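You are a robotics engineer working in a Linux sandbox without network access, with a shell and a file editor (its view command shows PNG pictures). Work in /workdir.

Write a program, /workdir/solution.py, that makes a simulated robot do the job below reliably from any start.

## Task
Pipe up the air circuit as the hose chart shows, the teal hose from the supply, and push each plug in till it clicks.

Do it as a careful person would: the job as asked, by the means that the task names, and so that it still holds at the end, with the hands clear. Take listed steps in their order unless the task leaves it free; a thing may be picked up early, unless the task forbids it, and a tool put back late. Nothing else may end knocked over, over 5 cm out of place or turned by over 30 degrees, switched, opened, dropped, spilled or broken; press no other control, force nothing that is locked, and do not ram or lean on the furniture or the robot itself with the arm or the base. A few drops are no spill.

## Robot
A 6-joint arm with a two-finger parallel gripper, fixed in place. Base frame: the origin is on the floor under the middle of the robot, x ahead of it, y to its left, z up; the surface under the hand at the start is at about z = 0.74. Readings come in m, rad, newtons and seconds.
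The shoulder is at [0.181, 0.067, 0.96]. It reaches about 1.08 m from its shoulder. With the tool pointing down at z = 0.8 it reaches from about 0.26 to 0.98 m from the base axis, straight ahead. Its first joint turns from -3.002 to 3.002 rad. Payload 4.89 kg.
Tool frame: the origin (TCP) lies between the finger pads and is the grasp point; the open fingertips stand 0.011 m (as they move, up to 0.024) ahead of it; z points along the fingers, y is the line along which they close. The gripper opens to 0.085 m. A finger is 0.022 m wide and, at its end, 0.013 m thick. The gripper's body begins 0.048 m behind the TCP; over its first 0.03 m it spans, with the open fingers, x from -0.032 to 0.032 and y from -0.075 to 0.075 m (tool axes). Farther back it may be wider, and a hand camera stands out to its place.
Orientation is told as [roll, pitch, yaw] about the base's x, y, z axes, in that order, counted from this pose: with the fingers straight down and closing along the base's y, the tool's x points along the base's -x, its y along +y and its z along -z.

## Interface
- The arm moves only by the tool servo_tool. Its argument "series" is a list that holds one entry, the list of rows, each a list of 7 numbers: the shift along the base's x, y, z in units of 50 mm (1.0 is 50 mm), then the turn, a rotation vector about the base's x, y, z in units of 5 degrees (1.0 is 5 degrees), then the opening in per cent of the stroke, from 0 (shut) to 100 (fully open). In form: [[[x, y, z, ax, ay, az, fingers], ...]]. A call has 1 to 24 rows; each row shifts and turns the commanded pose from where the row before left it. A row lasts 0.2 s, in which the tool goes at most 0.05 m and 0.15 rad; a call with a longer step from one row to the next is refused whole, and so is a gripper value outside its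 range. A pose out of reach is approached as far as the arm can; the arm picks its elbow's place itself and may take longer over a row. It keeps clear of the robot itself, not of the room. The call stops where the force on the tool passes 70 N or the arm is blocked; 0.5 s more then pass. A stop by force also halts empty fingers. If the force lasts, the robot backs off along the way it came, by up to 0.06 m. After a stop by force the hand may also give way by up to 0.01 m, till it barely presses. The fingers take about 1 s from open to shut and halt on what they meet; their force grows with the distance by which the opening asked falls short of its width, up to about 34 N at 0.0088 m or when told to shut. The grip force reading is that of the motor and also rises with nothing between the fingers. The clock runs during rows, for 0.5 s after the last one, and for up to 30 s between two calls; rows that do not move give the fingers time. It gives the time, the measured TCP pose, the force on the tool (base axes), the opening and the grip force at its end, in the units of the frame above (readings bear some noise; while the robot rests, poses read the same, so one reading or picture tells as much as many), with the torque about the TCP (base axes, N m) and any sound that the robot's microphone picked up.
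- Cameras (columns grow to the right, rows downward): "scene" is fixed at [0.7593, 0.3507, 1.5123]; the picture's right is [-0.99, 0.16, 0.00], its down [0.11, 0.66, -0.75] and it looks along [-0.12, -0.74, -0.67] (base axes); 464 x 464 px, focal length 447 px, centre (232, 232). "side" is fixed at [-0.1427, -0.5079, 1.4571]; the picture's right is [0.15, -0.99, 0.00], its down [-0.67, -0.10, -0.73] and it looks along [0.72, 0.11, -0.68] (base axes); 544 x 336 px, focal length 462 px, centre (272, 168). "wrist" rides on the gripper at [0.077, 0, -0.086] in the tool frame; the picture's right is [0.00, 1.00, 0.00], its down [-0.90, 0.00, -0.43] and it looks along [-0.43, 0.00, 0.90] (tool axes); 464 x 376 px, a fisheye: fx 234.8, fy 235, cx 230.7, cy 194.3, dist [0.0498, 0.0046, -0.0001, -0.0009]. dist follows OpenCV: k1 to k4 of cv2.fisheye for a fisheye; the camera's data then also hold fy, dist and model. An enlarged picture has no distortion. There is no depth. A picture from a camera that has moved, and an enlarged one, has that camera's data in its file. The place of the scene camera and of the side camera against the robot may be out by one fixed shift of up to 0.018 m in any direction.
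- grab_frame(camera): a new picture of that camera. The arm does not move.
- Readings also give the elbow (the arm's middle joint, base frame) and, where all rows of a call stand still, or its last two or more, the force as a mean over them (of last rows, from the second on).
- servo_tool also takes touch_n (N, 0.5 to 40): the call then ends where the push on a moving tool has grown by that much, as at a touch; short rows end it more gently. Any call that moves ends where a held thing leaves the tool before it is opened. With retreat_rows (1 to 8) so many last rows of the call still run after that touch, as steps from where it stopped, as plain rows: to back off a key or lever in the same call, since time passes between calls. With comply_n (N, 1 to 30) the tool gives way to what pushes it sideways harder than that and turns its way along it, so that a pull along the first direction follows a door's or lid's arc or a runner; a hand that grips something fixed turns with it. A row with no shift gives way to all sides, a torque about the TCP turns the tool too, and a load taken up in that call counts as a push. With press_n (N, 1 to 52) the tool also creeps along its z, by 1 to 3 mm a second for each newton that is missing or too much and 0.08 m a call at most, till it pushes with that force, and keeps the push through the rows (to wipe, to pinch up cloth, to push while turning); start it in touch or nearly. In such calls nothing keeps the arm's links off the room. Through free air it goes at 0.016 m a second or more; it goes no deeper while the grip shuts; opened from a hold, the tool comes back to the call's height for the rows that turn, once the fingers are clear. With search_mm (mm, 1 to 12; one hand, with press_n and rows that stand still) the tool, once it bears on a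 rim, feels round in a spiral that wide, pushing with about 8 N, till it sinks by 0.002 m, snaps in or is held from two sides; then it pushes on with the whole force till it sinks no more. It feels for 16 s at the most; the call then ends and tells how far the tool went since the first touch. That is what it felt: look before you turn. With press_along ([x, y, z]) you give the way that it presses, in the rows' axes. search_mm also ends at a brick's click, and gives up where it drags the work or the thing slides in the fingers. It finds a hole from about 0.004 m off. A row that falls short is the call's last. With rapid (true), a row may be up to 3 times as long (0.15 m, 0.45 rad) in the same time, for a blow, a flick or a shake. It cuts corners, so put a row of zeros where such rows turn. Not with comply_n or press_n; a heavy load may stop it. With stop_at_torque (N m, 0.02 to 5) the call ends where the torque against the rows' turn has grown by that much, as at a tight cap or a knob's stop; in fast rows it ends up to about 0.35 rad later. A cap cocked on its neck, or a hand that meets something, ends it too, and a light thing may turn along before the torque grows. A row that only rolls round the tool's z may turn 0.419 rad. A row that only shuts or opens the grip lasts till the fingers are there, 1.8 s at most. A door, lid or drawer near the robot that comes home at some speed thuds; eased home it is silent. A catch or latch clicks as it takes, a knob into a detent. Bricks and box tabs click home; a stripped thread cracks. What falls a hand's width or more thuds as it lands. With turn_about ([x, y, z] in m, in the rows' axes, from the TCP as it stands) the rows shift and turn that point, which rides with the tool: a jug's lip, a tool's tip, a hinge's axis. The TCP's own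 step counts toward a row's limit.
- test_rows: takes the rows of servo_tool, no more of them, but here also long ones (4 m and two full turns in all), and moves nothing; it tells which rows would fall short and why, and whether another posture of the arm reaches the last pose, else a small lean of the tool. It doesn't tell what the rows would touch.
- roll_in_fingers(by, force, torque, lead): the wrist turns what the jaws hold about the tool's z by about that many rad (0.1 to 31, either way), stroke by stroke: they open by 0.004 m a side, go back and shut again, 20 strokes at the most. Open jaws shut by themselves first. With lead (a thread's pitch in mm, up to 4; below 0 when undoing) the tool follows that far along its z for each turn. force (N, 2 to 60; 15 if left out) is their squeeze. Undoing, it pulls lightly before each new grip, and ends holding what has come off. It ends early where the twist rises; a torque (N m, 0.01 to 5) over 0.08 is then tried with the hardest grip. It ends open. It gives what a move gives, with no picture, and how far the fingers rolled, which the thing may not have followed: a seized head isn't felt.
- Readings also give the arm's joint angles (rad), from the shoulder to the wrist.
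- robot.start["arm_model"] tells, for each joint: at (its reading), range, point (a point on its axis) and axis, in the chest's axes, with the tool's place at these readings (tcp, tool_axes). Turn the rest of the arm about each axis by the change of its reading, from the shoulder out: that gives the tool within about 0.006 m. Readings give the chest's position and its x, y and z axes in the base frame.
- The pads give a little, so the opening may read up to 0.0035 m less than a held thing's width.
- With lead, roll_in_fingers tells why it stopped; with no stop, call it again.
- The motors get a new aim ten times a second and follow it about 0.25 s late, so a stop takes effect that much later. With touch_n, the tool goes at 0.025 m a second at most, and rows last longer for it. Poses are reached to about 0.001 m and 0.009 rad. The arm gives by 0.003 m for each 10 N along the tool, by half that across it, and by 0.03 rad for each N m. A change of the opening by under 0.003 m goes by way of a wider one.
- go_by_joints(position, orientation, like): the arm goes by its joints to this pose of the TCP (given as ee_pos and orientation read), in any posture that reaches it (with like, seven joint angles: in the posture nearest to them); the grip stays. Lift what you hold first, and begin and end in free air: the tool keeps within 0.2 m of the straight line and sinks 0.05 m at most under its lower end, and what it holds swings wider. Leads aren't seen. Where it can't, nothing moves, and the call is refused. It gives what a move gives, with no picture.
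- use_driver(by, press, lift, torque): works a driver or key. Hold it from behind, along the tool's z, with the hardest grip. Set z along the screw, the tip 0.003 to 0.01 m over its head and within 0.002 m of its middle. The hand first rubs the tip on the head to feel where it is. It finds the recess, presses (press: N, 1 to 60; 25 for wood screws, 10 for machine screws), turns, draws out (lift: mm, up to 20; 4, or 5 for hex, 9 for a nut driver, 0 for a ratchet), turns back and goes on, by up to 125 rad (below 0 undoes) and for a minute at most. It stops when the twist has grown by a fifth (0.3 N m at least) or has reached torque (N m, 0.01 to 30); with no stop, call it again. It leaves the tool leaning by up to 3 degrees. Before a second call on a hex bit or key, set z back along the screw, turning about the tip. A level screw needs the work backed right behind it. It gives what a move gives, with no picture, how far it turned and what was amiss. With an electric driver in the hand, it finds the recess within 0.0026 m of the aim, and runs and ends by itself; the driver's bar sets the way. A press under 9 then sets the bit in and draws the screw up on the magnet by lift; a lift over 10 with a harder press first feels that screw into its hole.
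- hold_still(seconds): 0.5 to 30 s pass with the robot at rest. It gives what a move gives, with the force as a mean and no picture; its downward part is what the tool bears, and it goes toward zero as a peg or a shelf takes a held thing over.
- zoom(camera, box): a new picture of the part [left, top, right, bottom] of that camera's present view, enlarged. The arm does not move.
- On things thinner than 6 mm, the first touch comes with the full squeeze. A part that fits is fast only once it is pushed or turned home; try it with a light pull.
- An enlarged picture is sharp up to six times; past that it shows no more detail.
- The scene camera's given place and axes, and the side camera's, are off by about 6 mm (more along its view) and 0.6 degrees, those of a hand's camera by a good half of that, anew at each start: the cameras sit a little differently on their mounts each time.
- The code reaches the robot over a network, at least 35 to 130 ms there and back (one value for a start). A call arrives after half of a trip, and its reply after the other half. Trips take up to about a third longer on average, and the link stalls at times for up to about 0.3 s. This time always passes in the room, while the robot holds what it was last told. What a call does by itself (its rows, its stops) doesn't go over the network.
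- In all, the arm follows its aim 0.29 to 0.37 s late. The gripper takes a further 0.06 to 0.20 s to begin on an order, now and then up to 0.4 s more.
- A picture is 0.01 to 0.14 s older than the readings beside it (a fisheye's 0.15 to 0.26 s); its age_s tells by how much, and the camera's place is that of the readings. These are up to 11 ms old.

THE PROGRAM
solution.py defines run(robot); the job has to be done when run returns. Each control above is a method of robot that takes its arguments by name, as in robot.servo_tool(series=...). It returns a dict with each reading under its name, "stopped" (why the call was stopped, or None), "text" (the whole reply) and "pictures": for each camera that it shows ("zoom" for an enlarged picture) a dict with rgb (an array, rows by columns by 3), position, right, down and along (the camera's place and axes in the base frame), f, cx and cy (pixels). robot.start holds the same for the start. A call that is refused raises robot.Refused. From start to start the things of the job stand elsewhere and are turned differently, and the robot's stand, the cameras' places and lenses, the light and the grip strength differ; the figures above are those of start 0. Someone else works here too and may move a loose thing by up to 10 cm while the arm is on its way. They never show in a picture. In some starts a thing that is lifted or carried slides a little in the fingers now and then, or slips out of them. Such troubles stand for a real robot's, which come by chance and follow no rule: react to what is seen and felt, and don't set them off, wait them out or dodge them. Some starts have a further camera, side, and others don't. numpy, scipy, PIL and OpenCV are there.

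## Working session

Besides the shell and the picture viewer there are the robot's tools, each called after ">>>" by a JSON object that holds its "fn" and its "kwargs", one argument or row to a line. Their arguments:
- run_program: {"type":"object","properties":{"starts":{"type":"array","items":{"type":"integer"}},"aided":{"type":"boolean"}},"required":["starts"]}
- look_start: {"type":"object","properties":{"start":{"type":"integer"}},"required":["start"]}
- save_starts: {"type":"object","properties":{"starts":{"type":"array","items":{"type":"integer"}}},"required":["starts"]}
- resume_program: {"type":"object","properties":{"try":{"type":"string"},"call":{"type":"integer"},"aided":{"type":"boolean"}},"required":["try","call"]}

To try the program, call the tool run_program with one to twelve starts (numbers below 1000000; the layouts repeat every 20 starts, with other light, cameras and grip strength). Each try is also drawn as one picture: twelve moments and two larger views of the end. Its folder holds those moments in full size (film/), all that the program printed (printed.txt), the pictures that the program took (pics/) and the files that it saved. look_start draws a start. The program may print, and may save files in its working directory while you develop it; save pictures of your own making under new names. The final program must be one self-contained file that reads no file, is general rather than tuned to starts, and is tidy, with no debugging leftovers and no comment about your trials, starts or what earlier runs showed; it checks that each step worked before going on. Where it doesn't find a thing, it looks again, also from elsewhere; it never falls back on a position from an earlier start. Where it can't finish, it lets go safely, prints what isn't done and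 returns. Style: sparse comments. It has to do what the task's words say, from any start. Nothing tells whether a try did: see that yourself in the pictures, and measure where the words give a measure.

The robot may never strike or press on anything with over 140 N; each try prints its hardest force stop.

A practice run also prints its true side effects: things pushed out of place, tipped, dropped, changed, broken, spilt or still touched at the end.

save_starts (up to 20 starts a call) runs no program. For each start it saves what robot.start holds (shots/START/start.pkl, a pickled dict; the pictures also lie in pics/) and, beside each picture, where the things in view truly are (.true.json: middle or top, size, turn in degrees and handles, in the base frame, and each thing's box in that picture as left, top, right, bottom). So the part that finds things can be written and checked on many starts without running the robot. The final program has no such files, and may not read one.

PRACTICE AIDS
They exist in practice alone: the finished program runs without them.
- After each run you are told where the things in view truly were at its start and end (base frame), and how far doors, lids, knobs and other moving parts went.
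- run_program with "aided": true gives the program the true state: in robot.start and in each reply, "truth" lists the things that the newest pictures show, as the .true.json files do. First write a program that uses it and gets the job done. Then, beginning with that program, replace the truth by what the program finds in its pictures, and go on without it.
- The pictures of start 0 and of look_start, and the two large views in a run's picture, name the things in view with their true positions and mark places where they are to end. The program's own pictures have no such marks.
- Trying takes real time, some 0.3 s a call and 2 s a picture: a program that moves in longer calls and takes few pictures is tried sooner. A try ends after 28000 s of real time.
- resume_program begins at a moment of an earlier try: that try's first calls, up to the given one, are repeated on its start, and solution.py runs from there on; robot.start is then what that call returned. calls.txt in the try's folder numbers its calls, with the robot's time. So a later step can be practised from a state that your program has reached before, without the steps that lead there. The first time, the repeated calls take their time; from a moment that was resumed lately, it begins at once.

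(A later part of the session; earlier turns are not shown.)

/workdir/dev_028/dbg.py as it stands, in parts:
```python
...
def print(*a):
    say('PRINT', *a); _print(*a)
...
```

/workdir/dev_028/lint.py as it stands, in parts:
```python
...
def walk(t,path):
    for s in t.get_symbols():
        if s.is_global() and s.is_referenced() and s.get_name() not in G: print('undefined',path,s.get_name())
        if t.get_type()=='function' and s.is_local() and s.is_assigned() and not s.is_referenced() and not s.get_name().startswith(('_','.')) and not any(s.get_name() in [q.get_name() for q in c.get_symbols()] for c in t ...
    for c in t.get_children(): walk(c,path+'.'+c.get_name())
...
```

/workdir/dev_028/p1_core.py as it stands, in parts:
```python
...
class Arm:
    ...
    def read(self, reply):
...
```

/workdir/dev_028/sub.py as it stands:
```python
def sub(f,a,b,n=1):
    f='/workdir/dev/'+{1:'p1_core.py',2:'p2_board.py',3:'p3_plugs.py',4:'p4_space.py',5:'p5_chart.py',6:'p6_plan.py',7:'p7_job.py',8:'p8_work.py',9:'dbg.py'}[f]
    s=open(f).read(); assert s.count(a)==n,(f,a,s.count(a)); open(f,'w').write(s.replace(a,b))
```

```bash
cd /workdir && cat dev/p8_work.py; cat dev/dbg.py
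```

```text
# ---------------------------------------------------------------- the job

class Fitter(Scout):
    """Takes the hoses and plugs them in."""

    def __init__(self, robot):
        super().__init__(robot)
        self.taken_at = self.landed = self.lost_at = None
        self.swing, self.tried, self.failures = [], [], collections.Counter()
        self.moves = self.mishaps = 0

    def take(self, plug, wrist, held):
        """Closes the fingers on a plug after a last look at it from close by."""
        arm = self.arm
        p, R = holding_pose(plug, wrist, held)
        self.face(p, R, PINCH if by_neck(held) else OPEN)
        view = self.picture(plug.centre, 0.04)
        better = self.resting(refine_plug([*plug.views, view], plug))
        fit = match_plug([view], better.centre[None], better.way[None], plug.colour, 1.5)[0, 0]
        say("take", plug, better, fit)
        if fit < 0.45 or norm(better.centre - plug.centre) > 0.008:
            raise Trouble("the plug is no longer where it was")
        p, R = holding_pose(better, wrist, held)
        self.reach_in(p, R, self.plan.way_in(p, R, better, arm.opening))
        self.close_on(better)
        self.taken_at = arm.p, arm.R
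        return better

    def pinch(self, piece, wrist, held):
        """Closes the fingers on a piece of hose."""
        arm = self.arm
        p, R = holding_pose(piece, wrist, held)
        self.face(p, R, PINCH)
        view, shifts = self.picture(piece.centre, 0.04), np.outer(np.linspace(-0.014, 0.014, 57), R[:, 1])
        stretch = piece.centre + np.outer(np.linspace(-0.008, 0.008, 9), piece.way) + shifts[:, None]
        cover = ndimage.uniform_filter1d(sample(view.maps, view.project(stretch), HOSE_CHANNELS[self.plan.link[2]][0]).mean(1), 13)
        best = np.argmax(cover - 15 * norm(shifts))
        say("pinch", cover[best], shifts[best] @ R[:, 1])
        if cover[best] < 0.4:
            raise Trouble("the hose is not where it was seen")
        self.reach_in(p + shifts[best], R, -R[:, 2])
        self.held = held
        arm.set_opening(0)
        if not 0.002 < arm.width < 0.013:
            raise Trouble("the fingers missed the hose")

    def face(self, p, R, opening):
        if abs(self.arm.opening - opening) > 0.001:
            self.arm.set_opening(opening)
        self.travel(p - 0.045 * R[:, 2], R, rest=3)

    def reach_in(self, p, R, way):
        arm = self.arm
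        say("way in", way @ R)
        if way @ R[:, 2] > -0.99:
            self.travel(p + 0.035 * way, R, room=0.008, rest=0, step=0.015)
        arm.move(p + 0.012 * way, R, step=0.012, rest=0)
        arm.trim(p + 0.012 * way, R, 0.0012, 1)
        if not arm.move(p, R, step=0.004, rest=0, touch_n=5) and norm(arm.p - p) > 0.002 and norm(arm.force) < 2:
            arm.move(p, R, step=0.002, rest=0, touch_n=5)
        if norm(arm.p - p) > 0.004:
            raise Trouble("the fingers met something on their way in")

    def close_on(self, plug):
        arm = self.arm
        centre, way = (plug.centre - arm.p) @ arm.R, plug.way @ arm.R
        self.held = Plug(centre * [1, 0, 1], unit(way * [1, 0, 1]), plug.colour)
        arm.set_opening(0)
        self.check_grip()

    def check_grip(self):
        if not (0.002 if by_neck(self.held) else 0.013) < self.arm.width < 0.0175:
            raise Trouble("the fingers do not hold a plug")

    def look_in_hand(self):
        """Measures the plug between the pads. True if it has slid."""
        self.check_grip()
        seen = refine_held(self.picture(self.held_plug().centre, 0.04), self.held, by_neck(self.held))
        say("in hand", self.held, seen, 1000 * shoulder_room(seen))
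        if seen.score < (0.85 if by_neck(self.held) else 1.0):
            raise Trouble("the plug sits askew in the fingers")
        slid, self.held = norm(seen.tip - self.held.tip) > 0.0045, seen
        return slid

    def back_off(self, longest=0.05):
        """Opens the fingers and draws them away by the freest of a few short ways."""
        arm = self.arm
        if arm.opening < OPEN:
            arm.set_opening(OPEN)
        self.held = None
        leans = (0 * UP, 0.5 * UP, *(0.4 * heading(a) for a in AZIMUTHS[::9]))
        ways = np.array([longest * share * unit(lean - arm.R[:, 2]) for share in (1, 0.7, 0.4) for lean in leans])
        stops = np.linspace(0.015 / longest, 1, round(longest / 0.018))
        gaps = [self.space.gaps(arm.p + np.outer(stops, way), np.array([arm.R] * len(stops)), arm.opening, ("target",), least_margin=0).min() for way in ways]
        arm.move(arm.p + ways[np.argmax(np.minimum(gaps, 0.003) + 0.015 * (norm(ways) / longest).round(2))], arm.R, step=0.015, rest=0)

    def lift(self, rise, **options):
        """Raises the hand, and draws it in if the arm is near the end of its reach."""
        arm = self.arm
        ends = arm.p + rise * UP - np.outer([0, 0.02, 0.05, 0.09], unit(flat(arm.p)))
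        margins = arm.kin.solve(ends, np.array([arm.R] * len(ends)))[2]
        self.go(arm.kin.between(arm.p, arm.R, ends[np.argmax(np.minimum(margins, 0.05))], arm.R, step=0.012), 0, **options)

    def lay_down(self, p, R):
        self.travel(p + 0.04 * UP, R, balls([self.held.centre, self.held.tip], PLUG_RADIUS), step=0.025, swing=0.09)
        self.arm.move(p, R, step=0.005, rest=0, touch_n=3)

    def put_back(self):
        """Takes the hose back to where it came from. If only the hose is pinched, its plug hangs lower."""
        arm = self.arm
        spare = (0.008 if arm.width > 0.013 else 0.04) * UP
        if not self.swing:
            return self.lay_down(self.taken_at[0] + spare, self.taken_at[1])
        back = [(p + spare, R) for p, R in self.swing[int(np.argmin([norm(flat(p - arm.p)) for p, _ in self.swing]))::-1]]
        self.go(arm.kin.between(arm.p, arm.R, *back[0], step=0.01) + back[1:], touch_n=5)
        if arm.width > 0.013:
            arm.move(self.taken_at[0] + 2 * spare, self.taken_at[1], step=0.005, rest=0, touch_n=3)

    def let_go(self):
        """After a mishap: puts back what is still in the hand and notes where to look for it."""
        if self.held:
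            if self.arm.width > 0.002 and self.taken_at:
                with contextlib.suppress(Trouble):
                    self.put_back()
            else:
                self.landed = None
            self.lost_at = self.arm.p
        self.taken_at, self.swing = None, []
        if self.held or self.arm.stopped:
            self.back_off(0.1)

    def push_home(self, name, az, other=None):
        arm = self.arm
        seat = self.plan.seat(name, self.held.colour)
        still, inside = [(np.zeros(3), np.zeros(3))], False
        for shift in (0, 0, 0.003, -0.003, 0):
            arm.heard("snap", "click")
            if inside:
                arm.send(still * 8, press_n=24, press_along=[0, 0, -1])
            else:
                az = self.line_up(name, az, other, shift)
                arm.send(still * 3, press_n=22, press_along=[0, 0, -1], search_mm=4)
            say("pushed", 1000 * (self.held_plug().tip - seat.tip) @ frame(UP, heading(az)), arm.force, arm.sounds)
            if arm.heard("snap", "click"):
                self.seated[name], self.taken_at, self.swing = seat, None, []
                return self.back_off()
            arm.move(arm.p + 0.002 * UP, step=0.002, rest=2)
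            self.look_in_hand()
            miss = self.held_plug().tip - seat.tip
            inside = not inside and norm(flat(miss)) < 0.004 and miss[2] < 0.0105
            if not inside:
                arm.move(arm.p + (0.026 - miss[2]) * UP, step=0.005, rest=0)
            elif shoulder_room(self.held) < 0.0005 or by_neck(self.held):
                self.grip_anew(Plug(seat.centre + miss[2] * UP, -UP, seat.colour), az)
        raise Trouble("the plug did not click into %s" % name)

    def line_up(self, name, az, other, shift):
        """Brings the held plug over the socket and lets its tip down into the mouth. Gives the wrist's azimuth."""
        arm, seat = self.arm, self.plan.seat(name)
        for _ in range(4):
            self.check_grip()
            gaps = self.plan.insertions(name, self.held, other)
            choice = np.minimum(gaps, 0.003) - 0.005 * np.abs(wrapped(AZIMUTHS - az))
            if choice.max() < -0.002 or gaps[choice.argmax()] < -0.001:
                raise Trouble("the socket cannot be reached with this grip")
            az = AZIMUTHS[choice.argmax()]
            p, R = holding_pose(seat, heading(az), self.held)
            self.go(arm.kin.between(arm.aim_p, arm.aim_R, p + 0.024 * UP, R, step=0.012), 3)
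            if not self.look_in_hand():
                break
        p, R = holding_pose(seat, heading(az), self.held)
        arm.trim(p + shift * heading(az) + 0.017 * UP, R)
        arm.move(p + shift * heading(az) + 0.006 * UP, R, step=0.002, rest=0, touch_n=6)
        say("entry", 1000 * (arm.p - p) @ frame(UP, heading(az)), arm.force)
        self.check_grip()
        return az

    def grip_anew(self, plug, az):
        """Lets a plug stand in the socket's mouth and takes it by its body, so that the pads clear the collar."""
        slant = np.clip(np.arctan2(self.held.way[0], self.held.way[2]), SLANTS[0], SLANTS[-1])
        self.arm.set_opening(OPEN)
        self.arm.move(*holding_pose(plug, heading(az), in_hand(slant, 0.009)), step=0.003, touch_n=5)
        self.close_on(plug)

    def tries_at(self, place):
        """A cost for going again where taking a plug has failed."""
        return 0.01 * sum(norm(place - tried) < 0.015 for tried in self.tried)

    def rated_grips(self, plug):
        """The ways to take a loose plug for plugging in. Poor ones count only once laying the hose anew has not helped."""
        self.note_loose(plug, (0, 0.003, 0.004)[min(int(self.moves), 2)])
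        others = [p.hose for p in self.loose if p is not plug and p is not plug.mate]
        tangle = 0.01 * any(norm(plug.hose[:, None] - hose).min() < 0.01 for hose in others)
        hang, options = hang_of(plug), []
        awkward = 0.3 * max(0.035 - hang.centre[0], 0) + 0.01 * crowding(plug)
        tangle += self.tries_at(plug.centre) + 0.08 * max(1.22 - plug.score, 0)
        for rating, wrist, held in self.plan.grips(plug, SLANTS[2:4] if crowding(plug) else SLANTS):
            rating += self.plan.first_place(held, plug.bend(wrist), hang)[0] - awkward
            if rating > (-0.5 if self.moves >= 1 else 0.007):
                options.append((rating - tangle + self.whim(0.002), plug, wrist, held))
        say("rated", plug, 1000 * hang.centre[::2], oddness(hang), max([o[0] for o in options], default=-1.0))
        return options

    def loose_plugs(self, colour):
        """The loose plugs of a colour. Looks where one was lost, and all round if none is known."""
        def known():
            return [p for p in self.loose if p.colour == colour]
        if self.lost_at is not None:
            place, before = self.lost_at, len(known())
            self.scan(place)
            self.lost_at = None
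            if len(known()) < before + 2 and self.board.off_plate(place) < 0.12:
                self.search_round(place)
        searches = [(self.scan, zone) for zone in ZONES[:3]] + [(self.search_round, (u, -0.03)) for u in (-0.12, 0.12)]
        for search, zone in searches + [(self.scan, zone) for zone in ZONES[3:]]:
            if known():
                break
            with contextlib.suppress(Trouble):
                search(self.board.place([*zone, 0]))
        if not known():
            raise Trouble("no loose %s hose was found" % colour)
        return known()

    def first_end(self, link):
        arm, plan = self.arm, self.plan
        plugs = self.loose_plugs(link[2])
        options = [option for plug in plugs for option in self.rated_grips(plug)]
        if not options or self.mishaps % 4 == 3:
            return self.move_hose(min(plugs, key=lambda p: norm(flat(p.centre)) + self.whim(0.05)))
        plug = max(options, key=lambda o: o[0])[1]
        self.tried.append(plug.centre)
        with self.watching(plug):
            plug = self.locate(plug)
            options = self.rated_grips(plug)
            if not options:
                return self.move_hose(plug)
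            rating, _, wrist, held = max(options, key=lambda o: o[0])
            bend, hang = plug.bend(wrist), hang_of(plug)
            say("chose", rating, plug, held, np.degrees(bend))
            self.take(plug, wrist, held)
        self.forget(plug)
        self.lift(0.04)
        self.travel(*plan.turning_place(plug, self.held, hanging_load(self.held, bend, hang)), rest=4, swing=0.09)
        self.look_in_hand()
        bend, hang = self.hanging_mate(bend, hang)
        _, name, az = plan.first_place(self.held, bend, hang)
        if name is None:
            raise Trouble("the socket cannot be reached with this grip")
        say("first", name, np.degrees(wrapped(azimuth(self.board.front) - az)), np.degrees(bend))
        p, R = holding_pose(plan.seat(name), heading(az), self.held)
        # A mate that hangs close is kept on its side of the socket by coming in low from there.
        aside = np.clip(3 * (0.042 - hang.centre[0]), 0, 0.04) * heading(az + bend)
        if self.space.gaps((p + aside + 0.024 * UP)[None], R[None], SHUT)[0] < 0.002:
            aside = 0 * aside
        self.travel(p + aside + 0.075 * UP, R, hanging_load(self.held, bend, hang), rest=3, step=0.028, swing=0.1)
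        if aside.any():
            self.go(arm.kin.between(arm.aim_p, R, p + aside + 0.024 * UP, R, step=0.012), 0)
        self.push_home(name, az)
        self.moves, self.tried, self.landed = 0, [], plan.landing(name, az + bend, hang)
        self.note_link(link)
        self.space.things["own hose"] = np.vstack([plug_balls(self.landed), balls(self.landed.hose, 0.008)])

    @contextlib.contextmanager
    def watching(self, plug):
        """If taking a loose plug fails, its hose has to be looked for again."""
        try:
            yield
        except Trouble:
            self.lost_at = plug.hose.mean(0)
            self.loose = [p for p in self.loose if norm(p.hose.mean(0) - self.lost_at) > 0.03 or p.colour != plug.colour]
            raise

    def holds_on(self, plug):
        """The ways to pick a loose hose up at or near this plug, best first."""
        self.note_loose(plug)
        holds = [(r + 0.008, plug, wrist, held) for along in (FULL, FORWARD) for r, wrist, held in self.plan.grips(plug, CARRY_SLANTS[2 * (along > 0):], along=along)]
        self.note_loose()
        holds += [(r - 0.01 * crowding(plug), *hold) for r, *hold in self.plan.pinches(plug.hose[:32], clearly_seen(plug.views, plug.hose, plug.colour))]
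        return sorted(((r + self.whim(0.002), *hold) for r, *hold in holds), key=lambda hold: -hold[0])

    def move_hose(self, plug):
        """Lays a hose that cannot be taken for plugging in at a better place, with its plugs apart."""
        arm, middle = self.arm, plug.hose.mean(0)
        self.moves += 0.5
        with self.watching(plug):
            self.search_round(middle, 0.14)
            ends = [p for p in self.loose if p.colour == plug.colour and norm(p.hose.mean(0) - middle) < 0.05]
            options = [(holds, end) for end in ends for holds in [self.holds_on(end)] if holds]
            if not options:
                raise Trouble("the hose is out of reach")
            holds, plug = max(options, key=lambda o: o[0][0][0])
            everything = self.loose
            self.forget(plug)
            (rating, part, wrist, held), (p, R), aside = self.plan.spot_for(plug, holds[:8], self.table)
            self.loose = everything
            self.note_loose(plug if part is plug else None)
            say("stage", rating, plug, part, held, 1000 * self.board.local(p))
            (self.take if part is plug else self.pinch)(part, wrist, held)
        self.forget(plug)
        self.taken_at, high = (arm.p, arm.R), self.board.table + 0.17
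        self.lift(max(high - arm.p[2], 0.05), touch_n=8)
        self.travel(at_height(p + aside, high), R, balls(np.outer([-0.06, -0.1], UP) @ arm.R, 0.03), step=0.025, swing=0.09)
        self.lost_at = p
        self.go(arm.kin.between(arm.aim_p, R, p + aside + 0.012 * UP, R, step=0.015) + arm.kin.between(p + aside + 0.012 * UP, R, p + 0.012 * UP, R, step=0.01), 0)
        arm.move(p, R, step=0.005, rest=0, touch_n=3)
        self.taken_at, self.moves = None, self.moves + 0.5
        self.back_off()

    def lead_out(self, anchor, plug, line, views):
        """Pinches the hose of a plug that cannot be taken, and stands that plug elsewhere. The line runs from the anchor."""
        arm, plan, things = self.arm, self.plan, self.space.things
        tip = plug.tip if plug else at_height(line[-1], plan.floor_under(line[-1]))
        things["target"], things["own hose"] = balls([], 0), hose_balls(plug) if plug else balls(line, HOSE_RADIUS)
        pinches = plan.pinches(line[:24:-1], clearly_seen(views, line, anchor.colour)[::-1])
        hold, steps, down = plan.lead(anchor, tip, line, [(r + self.whim(0.001), *hold) for r, *hold in pinches])
        say("lead", hold[0], hold[2], hold[1] @ self.board.axes, 1000 * steps[-1][0] @ self.board.axes, down)
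        self.pinch(*hold)
        poses = [(arm.p + shift, R) for shift, R in steps]
        self.go(arm.kin.between(arm.p, arm.R, *poses[0], step=0.003), 0, touch_n=4)
        self.go(poses[1:], 0, touch_n=5)
        arm.move(arm.aim_p + down, step=0.005, rest=0, touch_n=3)
        things["own hose"] = balls([], 0)
        self.back_off(0.1)

    def onward_grips(self, plug, name, other):
        """The rated ways to take the free plug of a hose so that it can be led to its socket."""
        plan, things, options = self.plan, self.space.things, []
        things["target"] = np.vstack([plug_balls(plug), balls(plug.hose[:3], HOSE_RADIUS)])
        kinds = [(FULL, HIGH), (NECK,)]
        for give, alongs in itertools.product((0, STRAND_GIVE), kinds[::-1] if self.mishaps % 4 == 2 else kinds):
            things["own hose"] = balls(plug.hose[3:], HOSE_RADIUS - give)
            grips = [grip for along in alongs for grip in plan.grips(plug, along=along, opening=PINCH if along == NECK else OPEN)]
            grips = [(r - self.tries_at(plug.centre + 0.03 * wrist), wrist, held) for r, wrist, held in grips]
            for rating, wrist, held in sorted(grips, key=lambda grip: -grip[0]):
                if len(options) < 40:
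                    options += [(rating + 0.7 * onward + self.whim(0.002), wrist, held) for onward, _, _ in plan.swings(plug, wrist, held, name, other)]
            say("onward", give, alongs, len(options))
            if options:
                break
        return options

    def second_end(self, link, name, other):
        arm, plan, things = self.arm, self.plan, self.space.things
        anchor, guess, self.landed, self.lost_at = self.seated[other], self.landed, None, None
        if guess is None:
            things["own hose"] = balls([anchor.tail + 0.02 * UP], 0.09)
        plug, line, views = self.free_end(anchor, guess)
        options = plug and self.mishaps % 4 < 3 and self.onward_grips(plug, name, other)
        if not options:
            return self.lead_out(anchor, plug, line, views)
        rating, wrist, held = max(options, key=lambda o: o[0])
        say("regrip", rating, len(options), np.degrees(wrapped(azimuth(self.board.front) - azimuth(wrist))), held)
        self.landed = plug
        self.tried.append(plug.centre + 0.03 * wrist)
        plug = self.take(plug, wrist, held)
        self.tried.pop()
        things["target"] = things["own hose"] = balls([], 0)
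        ways = plan.swings(plug, wrist, self.held, name, other) or plan.swings(plug, wrist, held, name, other)
        if not ways:
            raise Trouble("no way to the second socket")
        rating, az, poses = max(ways, key=lambda w: w[0])
        say("second", name, rating, np.degrees(wrapped(azimuth(self.board.front) - az)), len(poses))
        self.go(arm.kin.between(arm.p, arm.R, arm.p + 0.015 * UP, arm.R, step=0.008), 0)
        self.travel(*poses[0], balls([self.held.centre, self.held.tip], PLUG_RADIUS), 0.006, 0, step=0.015, swing=0.09)
        self.swing = poses
        self.go(poses[1:], 0, touch_n=10)
        self.push_home(name, az, other)
        self.tried, self.landed = [], None
        self.note_link(link)

    def open_links(self):
        return [link for link in self.links if not set(link[:2]) <= set(self.seated)]

    def set_aside(self, link):
        """An unfinished hose becomes one of the things in the way."""
        things, self.landed = self.space.things, None
        if link in self.open_links() and "own hose" in things:
            things["link " + link[0]] = np.vstack([things.get("link " + link[0], balls([], 0)), things.pop("own hose"), things["target"]])

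    def step(self):
        """Does the next thing. True once all plugs are home and have been checked."""
        if not self.links:
            self.survey()
        if self.arm.heard("pop") or not self.open_links():
            self.inspect()
            if not self.open_links():
                return True
        link = min(self.open_links(), key=lambda k: (self.failures[k] // 8, not set(k[:2]) & set(self.seated)))
        if link != self.plan.link:
            self.set_aside(self.plan.link)
        self.plan.begin(link)
        if link[0] in self.seated:
            self.second_end(link, link[1], link[0])
        elif link[1] in self.seated:
            self.second_end(link, link[0], link[1])
        else:
            self.first_end(link)
        return False

    def pipe_up(self):
        for _ in range(60):
            before = len(self.seated)
            try:
                if self.step():
                    return True
                self.mishaps = 0
            except (Trouble, self.arm.robot.Refused) as trouble:
                print("Setback:", trouble)
                self.mishaps += 1
                self.failures[self.plan and self.plan.link] += 1
                self.let_go()
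            self.setbacks = 0 if len(self.seated) > before else self.setbacks + 1
            if self.setbacks > MOST_SETBACKS:
                break
        return False

    def withdraw(self):
        if self.space:
            with contextlib.suppress(Trouble):
                self.travel(at_height(self.arm.p + 0.05 * self.board.front, max(self.arm.p[2], self.board.origin[2] + 0.25)), self.arm.R)


MOST_SETBACKS = 14


def run(robot):
    fitter = Fitter(robot)
    done = fitter.pipe_up()
    fitter.withdraw()
    if done:
        print("All hoses are plugged in as the chart shows.")
    elif not fitter.links:
        print("Not done: the board or its chart could not be made out.")
    for a, b, colour in fitter.open_links():
        print("Not done: the %s hose from %s to %s." % (colour, a, b))

# ---------------------------------------------------------------- DEBUG
import pickle as _pk, time as _tm, sys as _sys, io as _io, zlib as _zl, base64 as _b64, re as _re, traceback as _tb
_LOG, _TRACE, _EXTRA, _SNAPS = [], [], {}, {}
_RESUME = None
def _where():
    f = _sys._getframe(); names = []
    while f:
        if isinstance(f.f_locals.get('self'), Scout): names.append(f.f_code.co_name)
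        f = f.f_back
    return '/'.join(n for n in names[::-1] if n not in ('pipe_up', 'picture', 'step', '_s', 'go', 'look', 'look_from'))
def _fmt(a):
    if isinstance(a, Plug):
        job = _EXTRA.get('job')
        if a.centre[2] > 0.5 and job is not None:
            return '<%s %s %s s%.2f%s>' % ((a.colour or '-')[0], np.round(job.board.local(a.centre) * 1000, 1), np.round(a.way @ job.board.axes, 2), a.score, ' m' if a.mate else '')
        return '<held %s t%.1f s%.2f>' % (np.round(a.centre[::2] * 1000, 1), np.degrees(np.arctan2(a.way[0], a.way[2])), a.score)
    if isinstance(a, (np.ndarray, float, np.floating)): return str(np.round(a, 4 if np.abs(a).max() < 0.1 else 2))
    return str(a)[:200]
def say(*a):
    _TRACE.append('   ## ' + _re.sub(' +', ' ', ' '.join(_fmt(x) for x in a)))
_print = print
def print(*a):
    say('PRINT', *a); _print(*a)
class _Spy:
    def __init__(s, robot):
        s._r = robot; s.start = robot.start; s.Refused = robot.Refused; s.truth = robot.start.get('truth'); s.n = 0; s.clock = 0
    def __getattr__(s, name):
        fn = getattr(s._r, name)
        def call(**kw):
            r = fn(**kw); s.n += 1
            if r.get('truth'): s.truth = r['truth']
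            if 'clock' in r:
                s.clock = r['clock']
                extra = [l[:130] for l in r['text'].split('\n') if not l.startswith(('clock','ee_pos','orientation','force:','moment','gripper_width','finger_force','joint','elbow','chest','mean force'))]
                _TRACE.append('%d t%.1f %s p%s o%s F%s w%.4f %s %s' % (s.n, r['clock'], _where(), r['ee_pos'], r['orientation'], r.get('mean force', r['force']), r['gripper_width'], [k[0] + str(v) for k, v in kw.items() if k not in ('series', 'press_along')] or '', extra or ''))
            return r
        return call
class _P(_pk.Pickler):
    def persistent_id(s, o):
        if isinstance(o, type) and globals().get(o.__name__) is o and o.__module__ == Plug.__module__: return o.__name__
        if isinstance(o, _Spy): return 'robot'
        if isinstance(o, np.ndarray) and o.ndim == 3 and o.shape[2] == 6 and o.shape[0] > 100: return 'maps'
        if isinstance(o, np.ndarray) and o.ndim == 3 and o.dtype == np.uint8: return ('img', cv2.imencode('.jpg', o, [1, 97])[1].tobytes())
def _dump(job):
    b = _io.BytesIO(); _P(b, 4).dump(job); return _zl.compress(b.getvalue())
def _load(blob, robot):
    class U(_pk.Unpickler):
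        def persistent_load(s, k):
            return robot if k == 'robot' else None if k == 'maps' else cv2.imdecode(np.frombuffer(k[1], np.uint8), 1) if isinstance(k, tuple) else globals()[k]
    job = U(_io.BytesIO(_zl.decompress(blob))).load()
    for p in job.loose + [q.mate for q in job.loose if q.mate] + [x for x in [job.landed] if x]:
        for v in p.views: v.maps = colour_maps(v, job.grey)
    return job
_zoom = Arm.zoom
def _z(self, target, radius):
    v = _zoom(self, target, radius)
    job = _EXTRA.get('job')
    d = dict(v.__dict__); d.update(tag=_where(), truth=self.robot.truth, target=target, mount=self.mount.copy(), call=self.robot.n,
        held=None if not job.held else (job.held.centre, job.held.way, job.held.colour), seated=list(job.seated))
    d['rgb'] = cv2.imencode('.png', v.rgb)[1]
    _TRACE.append('%d   picture %d %s' % (self.robot.n, len(_LOG), d['tag']))
    _LOG.append(d)
    return v
Arm.zoom = _z
_init = Fitter.__init__
def _i(self, robot):
    _EXTRA['job'] = self
    if _RESUME:
        old = _load(_b64.b64decode(_RESUME[1]), robot); robot.n = _RESUME[0]
        self.__dict__.update(old.__dict__)
    else: _init(self, robot)
Fitter.__init__ = _i
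_step = Fitter.step
def _s(self):
    if not self.links: self.survey()
    if self.links:
        _SNAPS[self.arm.robot.n] = _dump(self); say('STEP at call', self.arm.robot.n, list(self.seated))
    try:
        return _step(self)
    except Trouble:
        if self.links: _SNAPS[-self.arm.robot.n] = _dump(self)
        raise
Fitter.step = _s
_run = run
def run(robot):
    np.set_printoptions(suppress=True, linewidth=200)
    spy = _Spy(robot); t0 = _tm.time()
    try:
        _run(spy)
    finally:
        job = _EXTRA.pop('job')
        if hasattr(job, 'board'): _EXTRA.update(origin=job.board.origin, yaw=job.board.yaw, mount=job.arm.mount, grey=job.grey, things=job.space.things)
        _pk.dump(dict(views=_LOG, extra=_EXTRA, snaps=_SNAPS), open('log.pkl', 'wb'))
        open('trace.txt', 'w').write('\n'.join(_TRACE) + '\n')
        _print('real %.0f s, cpu %.0f s, pics %d, seated %d' % (_tm.time() - t0, _tm.process_time(), len(_LOG), len(job.seated)))
```

```bash
cd /workdir && cat dev/lint.py dev/sub.py; cat ev.sh tr.sh; cat > final.py <<'EOF'
import ast, glob, re, sys
src = "".join(open(f).read() for f in sorted(glob.glob("/workdir/dev/p[1-9]_*.py")))
src = "".join(l for l in src.splitlines(True) if not re.match(r"\s*say\(", l))
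src = re.sub(r"\n{4,}", "\n\n\n", src).rstrip("\n") + "\n"
ast.parse(src)
assert not re.search(r"\bsay\b", src)
open(sys.argv[1], "w").write(src)
print(len(src.splitlines()), "lines")
EOF
python3 final.py tmp/final.py; python3 -m pyflakes --version; python3 -m pylint --version; python3 -m flake8 --version
```

```text
import ast,sys,builtins,symtable,collections,re
src=open(sys.argv[1] if len(sys.argv)>1 else 'solution.py').read()
top=symtable.symtable(src,'s','exec')
G={s.get_name() for s in top.get_symbols() if s.is_assigned() or s.is_imported() or s.is_namespace()}|set(dir(builtins))
def walk(t,path):
    for s in t.get_symbols():
        if s.is_global() and s.is_referenced() and s.get_name() not in G: print('undefined',path,s.get_name())
        if t.get_type()=='function' and s.is_local() and s.is_assigned() and not s.is_referenced() and not s.get_name().startswith(('_','.')) and not any(s.get_name() in [q.get_name() for q in c.get_symbols()] for c in t.get_children()): print('unused local',path,s.get_name())
    for c in t.get_children(): walk(c,path+'.'+c.get_name())
walk(top,'')
tree=ast.parse(src)
words=collections.Counter(re.findall(r'[A-Za-z_]\w*',src))
for n in ast.walk(tree):
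    if isinstance(n,(ast.FunctionDef,ast.ClassDef)) and words[n.name]<2 and not n.name.startswith('__') and n.name!='run': print('unused def',n.name)
for n in tree.body:
    if isinstance(n,ast.Assign):
        for t in ast.walk(n.targets[0]):
            if isinstance(t,ast.Name) and words[t.id]<2: print('unused const',t.id)
defs={n.name for n in ast.walk(tree) if isinstance(n,ast.FunctionDef)}|{n.attr for n in ast.walk(tree) if isinstance(n,ast.Attribute) and isinstance(n.ctx,ast.Store)}
for n in ast.walk(tree):
    if isinstance(n,ast.Attribute) and isinstance(n.ctx,ast.Load):
        b=ast.unparse(n.value)
        if b.split('.')[-1] in ('self','arm','plan','space','board','plug','held','kin','table') and n.attr not in defs: print('attr?',n.lineno,b,n.attr)
def sub(f,a,b,n=1):
    f='/workdir/dev/'+{1:'p1_core.py',2:'p2_board.py',3:'p3_plugs.py',4:'p4_space.py',5:'p5_chart.py',6:'p6_plan.py',7:'p7_job.py',8:'p8_work.py',9:'dbg.py'}[f]
    s=open(f).read(); assert s.count(a)==n,(f,a,s.count(a)); open(f,'w').write(s.replace(a,b))
#!/bin/bash
# usage: ev.sh run [from-call] : events only
grep "##" runs/$1/trace.txt | grep -v "## home\|## in hand\|## entry\|## pushed\|## free end.*> 30 " | sed -e 's/   ## //' -e 's/\[ 50.51 -50.21\] 0.0/plain/' -e "s/'//g" | awk -v n=${2:-0} '/STEP at call/{on=($4>=n)} on||n==0' | cut -c1-${3:-230}
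#!/bin/bash
# usage: tr.sh run : compact trace
sed -e 's/.stops so far[^N]*N.,* *//; s/look_across/LA/; s/first_end/1/; s/second_end/2/; s/push_home/PH/; s/stopped in row \([0-9]*\): the force on the tool changed by as much[^]]*/TOUCH\1/; s/the tool went since the first touch/went/; s/it sank and bears again, or is held from two sides[^]]*/sank/; s/, /,/g' runs/$1/trace.txt
1984 lines
python3.13: No module named pyflakes
python3.13: No module named pylint
python3.13: No module named flake8
```

```bash
cd /workdir && python3 dev/lint.py tmp/final.py; python3 - <<'EOF'
import ast
src=open('/workdir/tmp/final.py').read()
tree=ast.parse(src)
# names stored and never loaded in the same function (incl. nested), and unused args
for fn in ast.walk(tree):
    if isinstance(fn,ast.FunctionDef):
        st={n.id for n in ast.walk(fn) if isinstance(n,ast.Name) and isinstance(n.ctx,ast.Store)}
        ld={n.id for n in ast.walk(fn) if isinstance(n,ast.Name) and isinstance(n.ctx,ast.Load)}
        args={a.arg for a in fn.args.args}-{'self'}
        u=(st|args)-ld-{'_'}
        if u: print(fn.name,u)
stores={n.attr for n in ast.walk(tree) if isinstance(n,ast.Attribute) and isinstance(n.ctx,ast.Store)}
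loads={n.attr for n in ast.walk(tree) if isinstance(n,ast.Attribute) and isinstance(n.ctx,ast.Load)}
print('attrs',stores-loads)
print(sorted(len(l) for l in src.splitlines())[-15:], sum(len(l)>140 for l in src.splitlines()))
import re
for l in src.splitlines():
    if '#' in l: print(l)
EOF
grep -n '"side"\|"link"\|upper_side\|self.text\|\.text' tmp/final.py
```

```text
unused local .Arm.send grip
unused local .calibrate reach
unused local .calibrate.misfit S
unused local .match_plug probes
unused local .trace_hose hue
unused local .trace_hose spread
unused local .hand_field P
unused local .arch run
unused local .Space.__init__ collar
unused local .Space.route by_joints
unused local .read_chart uv
unused local .table_grey uv
unused local .Planner.access p
unused local .Planner.grips depths
unused local .Planner.grips axes
unused local .Planner.turning_place inward
unused local .Planner.turning_place natural
unused local .Planner.lead rating
unused local .Planner.lead out
unused local .Planner.spot_for shape
unused local .Scout.renew_loose is_found
unused local .Scout.inspect middle
unused local .Scout.inspect front
unused local .Fitter.back_off leans
unused local .Fitter.back_off stops
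unused local .Fitter.first_end rating
unused local .Fitter.move_hose rating
unused local .Fitter.onward_grips rating
unused local .Fitter.second_end rating
attr? 836 arm min
first_end {'rating'}
move_hose {'rating'}
second_end {'rating'}
attrs {'upper_side', 'along'}
[141, 143, 145, 146, 146, 147, 149, 150, 152, 153, 158, 158, 162, 163, 166] 15
# ---------------------------------------------------------------- geometry
# ---------------------------------------------------------------- arm
# ---------------------------------------------------------------- board
# ---------------------------------------------------------------- plugs and hoses in pictures
# ---------------------------------------------------------------- free space
# ---------------------------------------------------------------- chart and table
# ---------------------------------------------------------------- planning
        # An oddly bent hose lands less surely, which matters least at the open front of the board.
# ---------------------------------------------------------------- seeing
        # The back row comes first, before other hoses stand in its way, and the air supply last.
        # A single picture puts a plug a little too far off.
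# ---------------------------------------------------------------- the job
        # A mate that hangs close is kept on its side of the socket by coming in low from there.
119:        self.upper_side, self.fore_side, self.wrist_side = offs[1], offs[2], offs[4]
247:        self.text = reply.get("text", "")
248:        self.sounds += [line for line in self.text.splitlines() if line.startswith("heard")]
262:        cut = bool(self.stopped) or "out of reach" in self.text
1155:        others = [name for name in self.space.things if not name.startswith("link")]
```

```bash
cd /workdir && awk 'length>135 && !/^ *say\(/ {print FILENAME": "$0}' dev/p[1-9]_*.py; grep -n "\.along\b\|error\b" dev/p[1-9]_*.py dev/dbg.py
```

```text
dev/p3_plugs.py:     P = centres[:, None] + 0.001 * (probes[:, :1] * ways[:, None] + probes[:, 1:2] * across[:, None] + lift[..., None] * toward[:, None])
dev/p3_plugs.py:     rows += [(26.2, 0.7, 2, -2, 1, 0, 0), (25.4, 3.05, 0, 0, 0.6, 0.8, 0), (-18.8, 4.2, -3, 3, -1, 0, 0), (-18.8, 1.2, 2.8, 5.2, -1, 0, 0)]
dev/p3_plugs.py:     outer, inner = (probe_values(view, centres, ways, np.column_stack([rim[:, :2] + k * rim[:, 4:6], rim[:, 2:4], [(LIGHT, 1)] * len(rim)]))
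dev/p3_plugs.py:     grid = np.array(list(itertools.product(np.arange(-0.014, 0.018, 0.001), np.arange(-0.021, 0.016, 0.003), aside, np.arange(-0.6, 0.7, 0.15))))
dev/p3_plugs.py:         bends = np.array([(0, 0)] + [(r * np.cos(a + 3 * r), r * np.sin(a + 3 * r)) for r in (0.13, 0.29, 0.52) for a in np.arange(6) * np.pi / 3])
dev/p4_space.py:         self.things = {name: np.vstack([balls([p - 0.007 * UP], 0.0095), balls(p + collar, 0.003)]) for name, p in board.sockets.items()}
dev/p4_space.py:             hand[k] = np.min(field[tuple(near.astype(int).T)] + pitch * np.abs(cell - near) @ np.float32([0.7] * 3) - cloud[:, 3], initial=1)
dev/p4_space.py:                 yield [(at_height(p0 - back * R0[:, 2], top + rise + back), R0), (at_height(p1 - back * R1[:, 2], top + rise + back), R1)]
dev/p6_plan.py:         return Plug(through + (max(leaves_pad(through + a * wrist, way) for a in np.linspace(-0.007, 0.007, 9)) + TAIL + 0.001) * way, way)
dev/p6_plan.py:         options = [(w, in_hand(s, d, along), d - 0.012 * abs(s - 0.7) + min(along, 0)) for w in wrists if w[2] > -0.6 for s in slants for d in depths]
dev/p6_plan.py:         gaps = [self.space.gaps(p + np.outer([0.008, 0.013, 0.02, 0.035], way), np.array([R] * 4), opening, ("target",)).min() for way in ways]
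dev/p6_plan.py:         unsure = 0.006 * oddness(hang) * (1.2 - (flat(seat.centre - self.board.middle) @ self.board.front > 0) * np.cos(AZIMUTHS - azimuth(self.board.front)))
dev/p6_plan.py:                     holding_pose(upright(at_height(plug.centre + shift * inward, self.board.origin[2] + 0.1 + rise)), heading(az), held))
dev/p6_plan.py:         return places, np.minimum(room, 0.045) + np.minimum(rub, 0.01) + 0.1 * ((places - anchor.centre) @ self.board.front - norm(places - near))
dev/p6_plan.py:             slack = HOSE_STEP * k - 0.08 - np.maximum(norm(onward), norm(onward + np.outer(norm(flat(places - anchor.centre)), unit(start)) - start))
dev/p6_plan.py:             poses = [(anchor.centre + turn(UP * t * sweep) @ (p + lift + t * out - anchor.centre), turn(UP * t * sweep) @ R) for t in s]
dev/p6_plan.py:             if 0.4 < abs(sweep) < 2.2 and self.space.is_smooth(*stacked(poses)) and self.space.gaps(*stacked(poses[2:]), SHUT, ("own hose",), load).min() > 0.002:
dev/p7_job.py:         for target, radius, distance, az, elevation in [((0.06, -0.04, 0), 0.11, 0.22, -0.9, 0.9), ((0.0, 0.0, 0), 0.07, 0.18, 0, 0.55),
dev/p7_job.py:                                                         ((-0.03, -0.04, 0), 0.11, 0.22, 0.9, 0.9), ((0, -0.28, 0.03), 0.29, 0.5, 0, 0.8)]:
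dev/p7_job.py:         for found in (lambda: [refine_plug(views, plug)], lambda: self.plugs_near(views, plug.centre + 0.02 * UP, (0.03,) * 3, [plug.colour], 2)):
dev/p8_work.py:         gaps = [self.space.gaps(arm.p + np.outer(stops, way), np.array([arm.R] * len(stops)), arm.opening, ("target",), least_margin=0).min() for way in ways]
dev/p8_work.py:         holds = [(r + 0.008, plug, wrist, held) for along in (FULL, FORWARD) for r, wrist, held in self.plan.grips(plug, CARRY_SLANTS[2 * (along > 0):], along=along)]
dev/p8_work.py:         holds += [(r - 0.01 * crowding(plug), *hold) for r, *hold in self.plan.pinches(plug.hose[:32], clearly_seen(plug.views, plug.hose, plug.colour))]
dev/p8_work.py:         self.go(arm.kin.between(arm.aim_p, R, p + aside + 0.012 * UP, R, step=0.015) + arm.kin.between(p + aside + 0.012 * UP, R, p + 0.012 * UP, R, step=0.01), 0)
dev/p8_work.py:                     options += [(rating + 0.7 * onward + self.whim(0.002), wrist, held) for onward, _, _ in plan.swings(plug, wrist, held, name, other)]
dev/p8_work.py:             things["link " + link[0]] = np.vstack([things.get("link " + link[0], balls([], 0)), things.pop("own hose"), things["target"]])
dev/p8_work.py:                 self.travel(at_height(self.arm.p + 0.05 * self.board.front, max(self.arm.p[2], self.board.origin[2] + 0.25)), self.arm.R)
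dev/p2_board.py:18:        self.along, self.front = self.axes[:, 0], self.axes[:, 1]
dev/p2_board.py:117:        error = norm(misfit(x)[:-6].reshape(-1, 2)) * 0.25
dev/p2_board.py:119:    return board, mount, error
```

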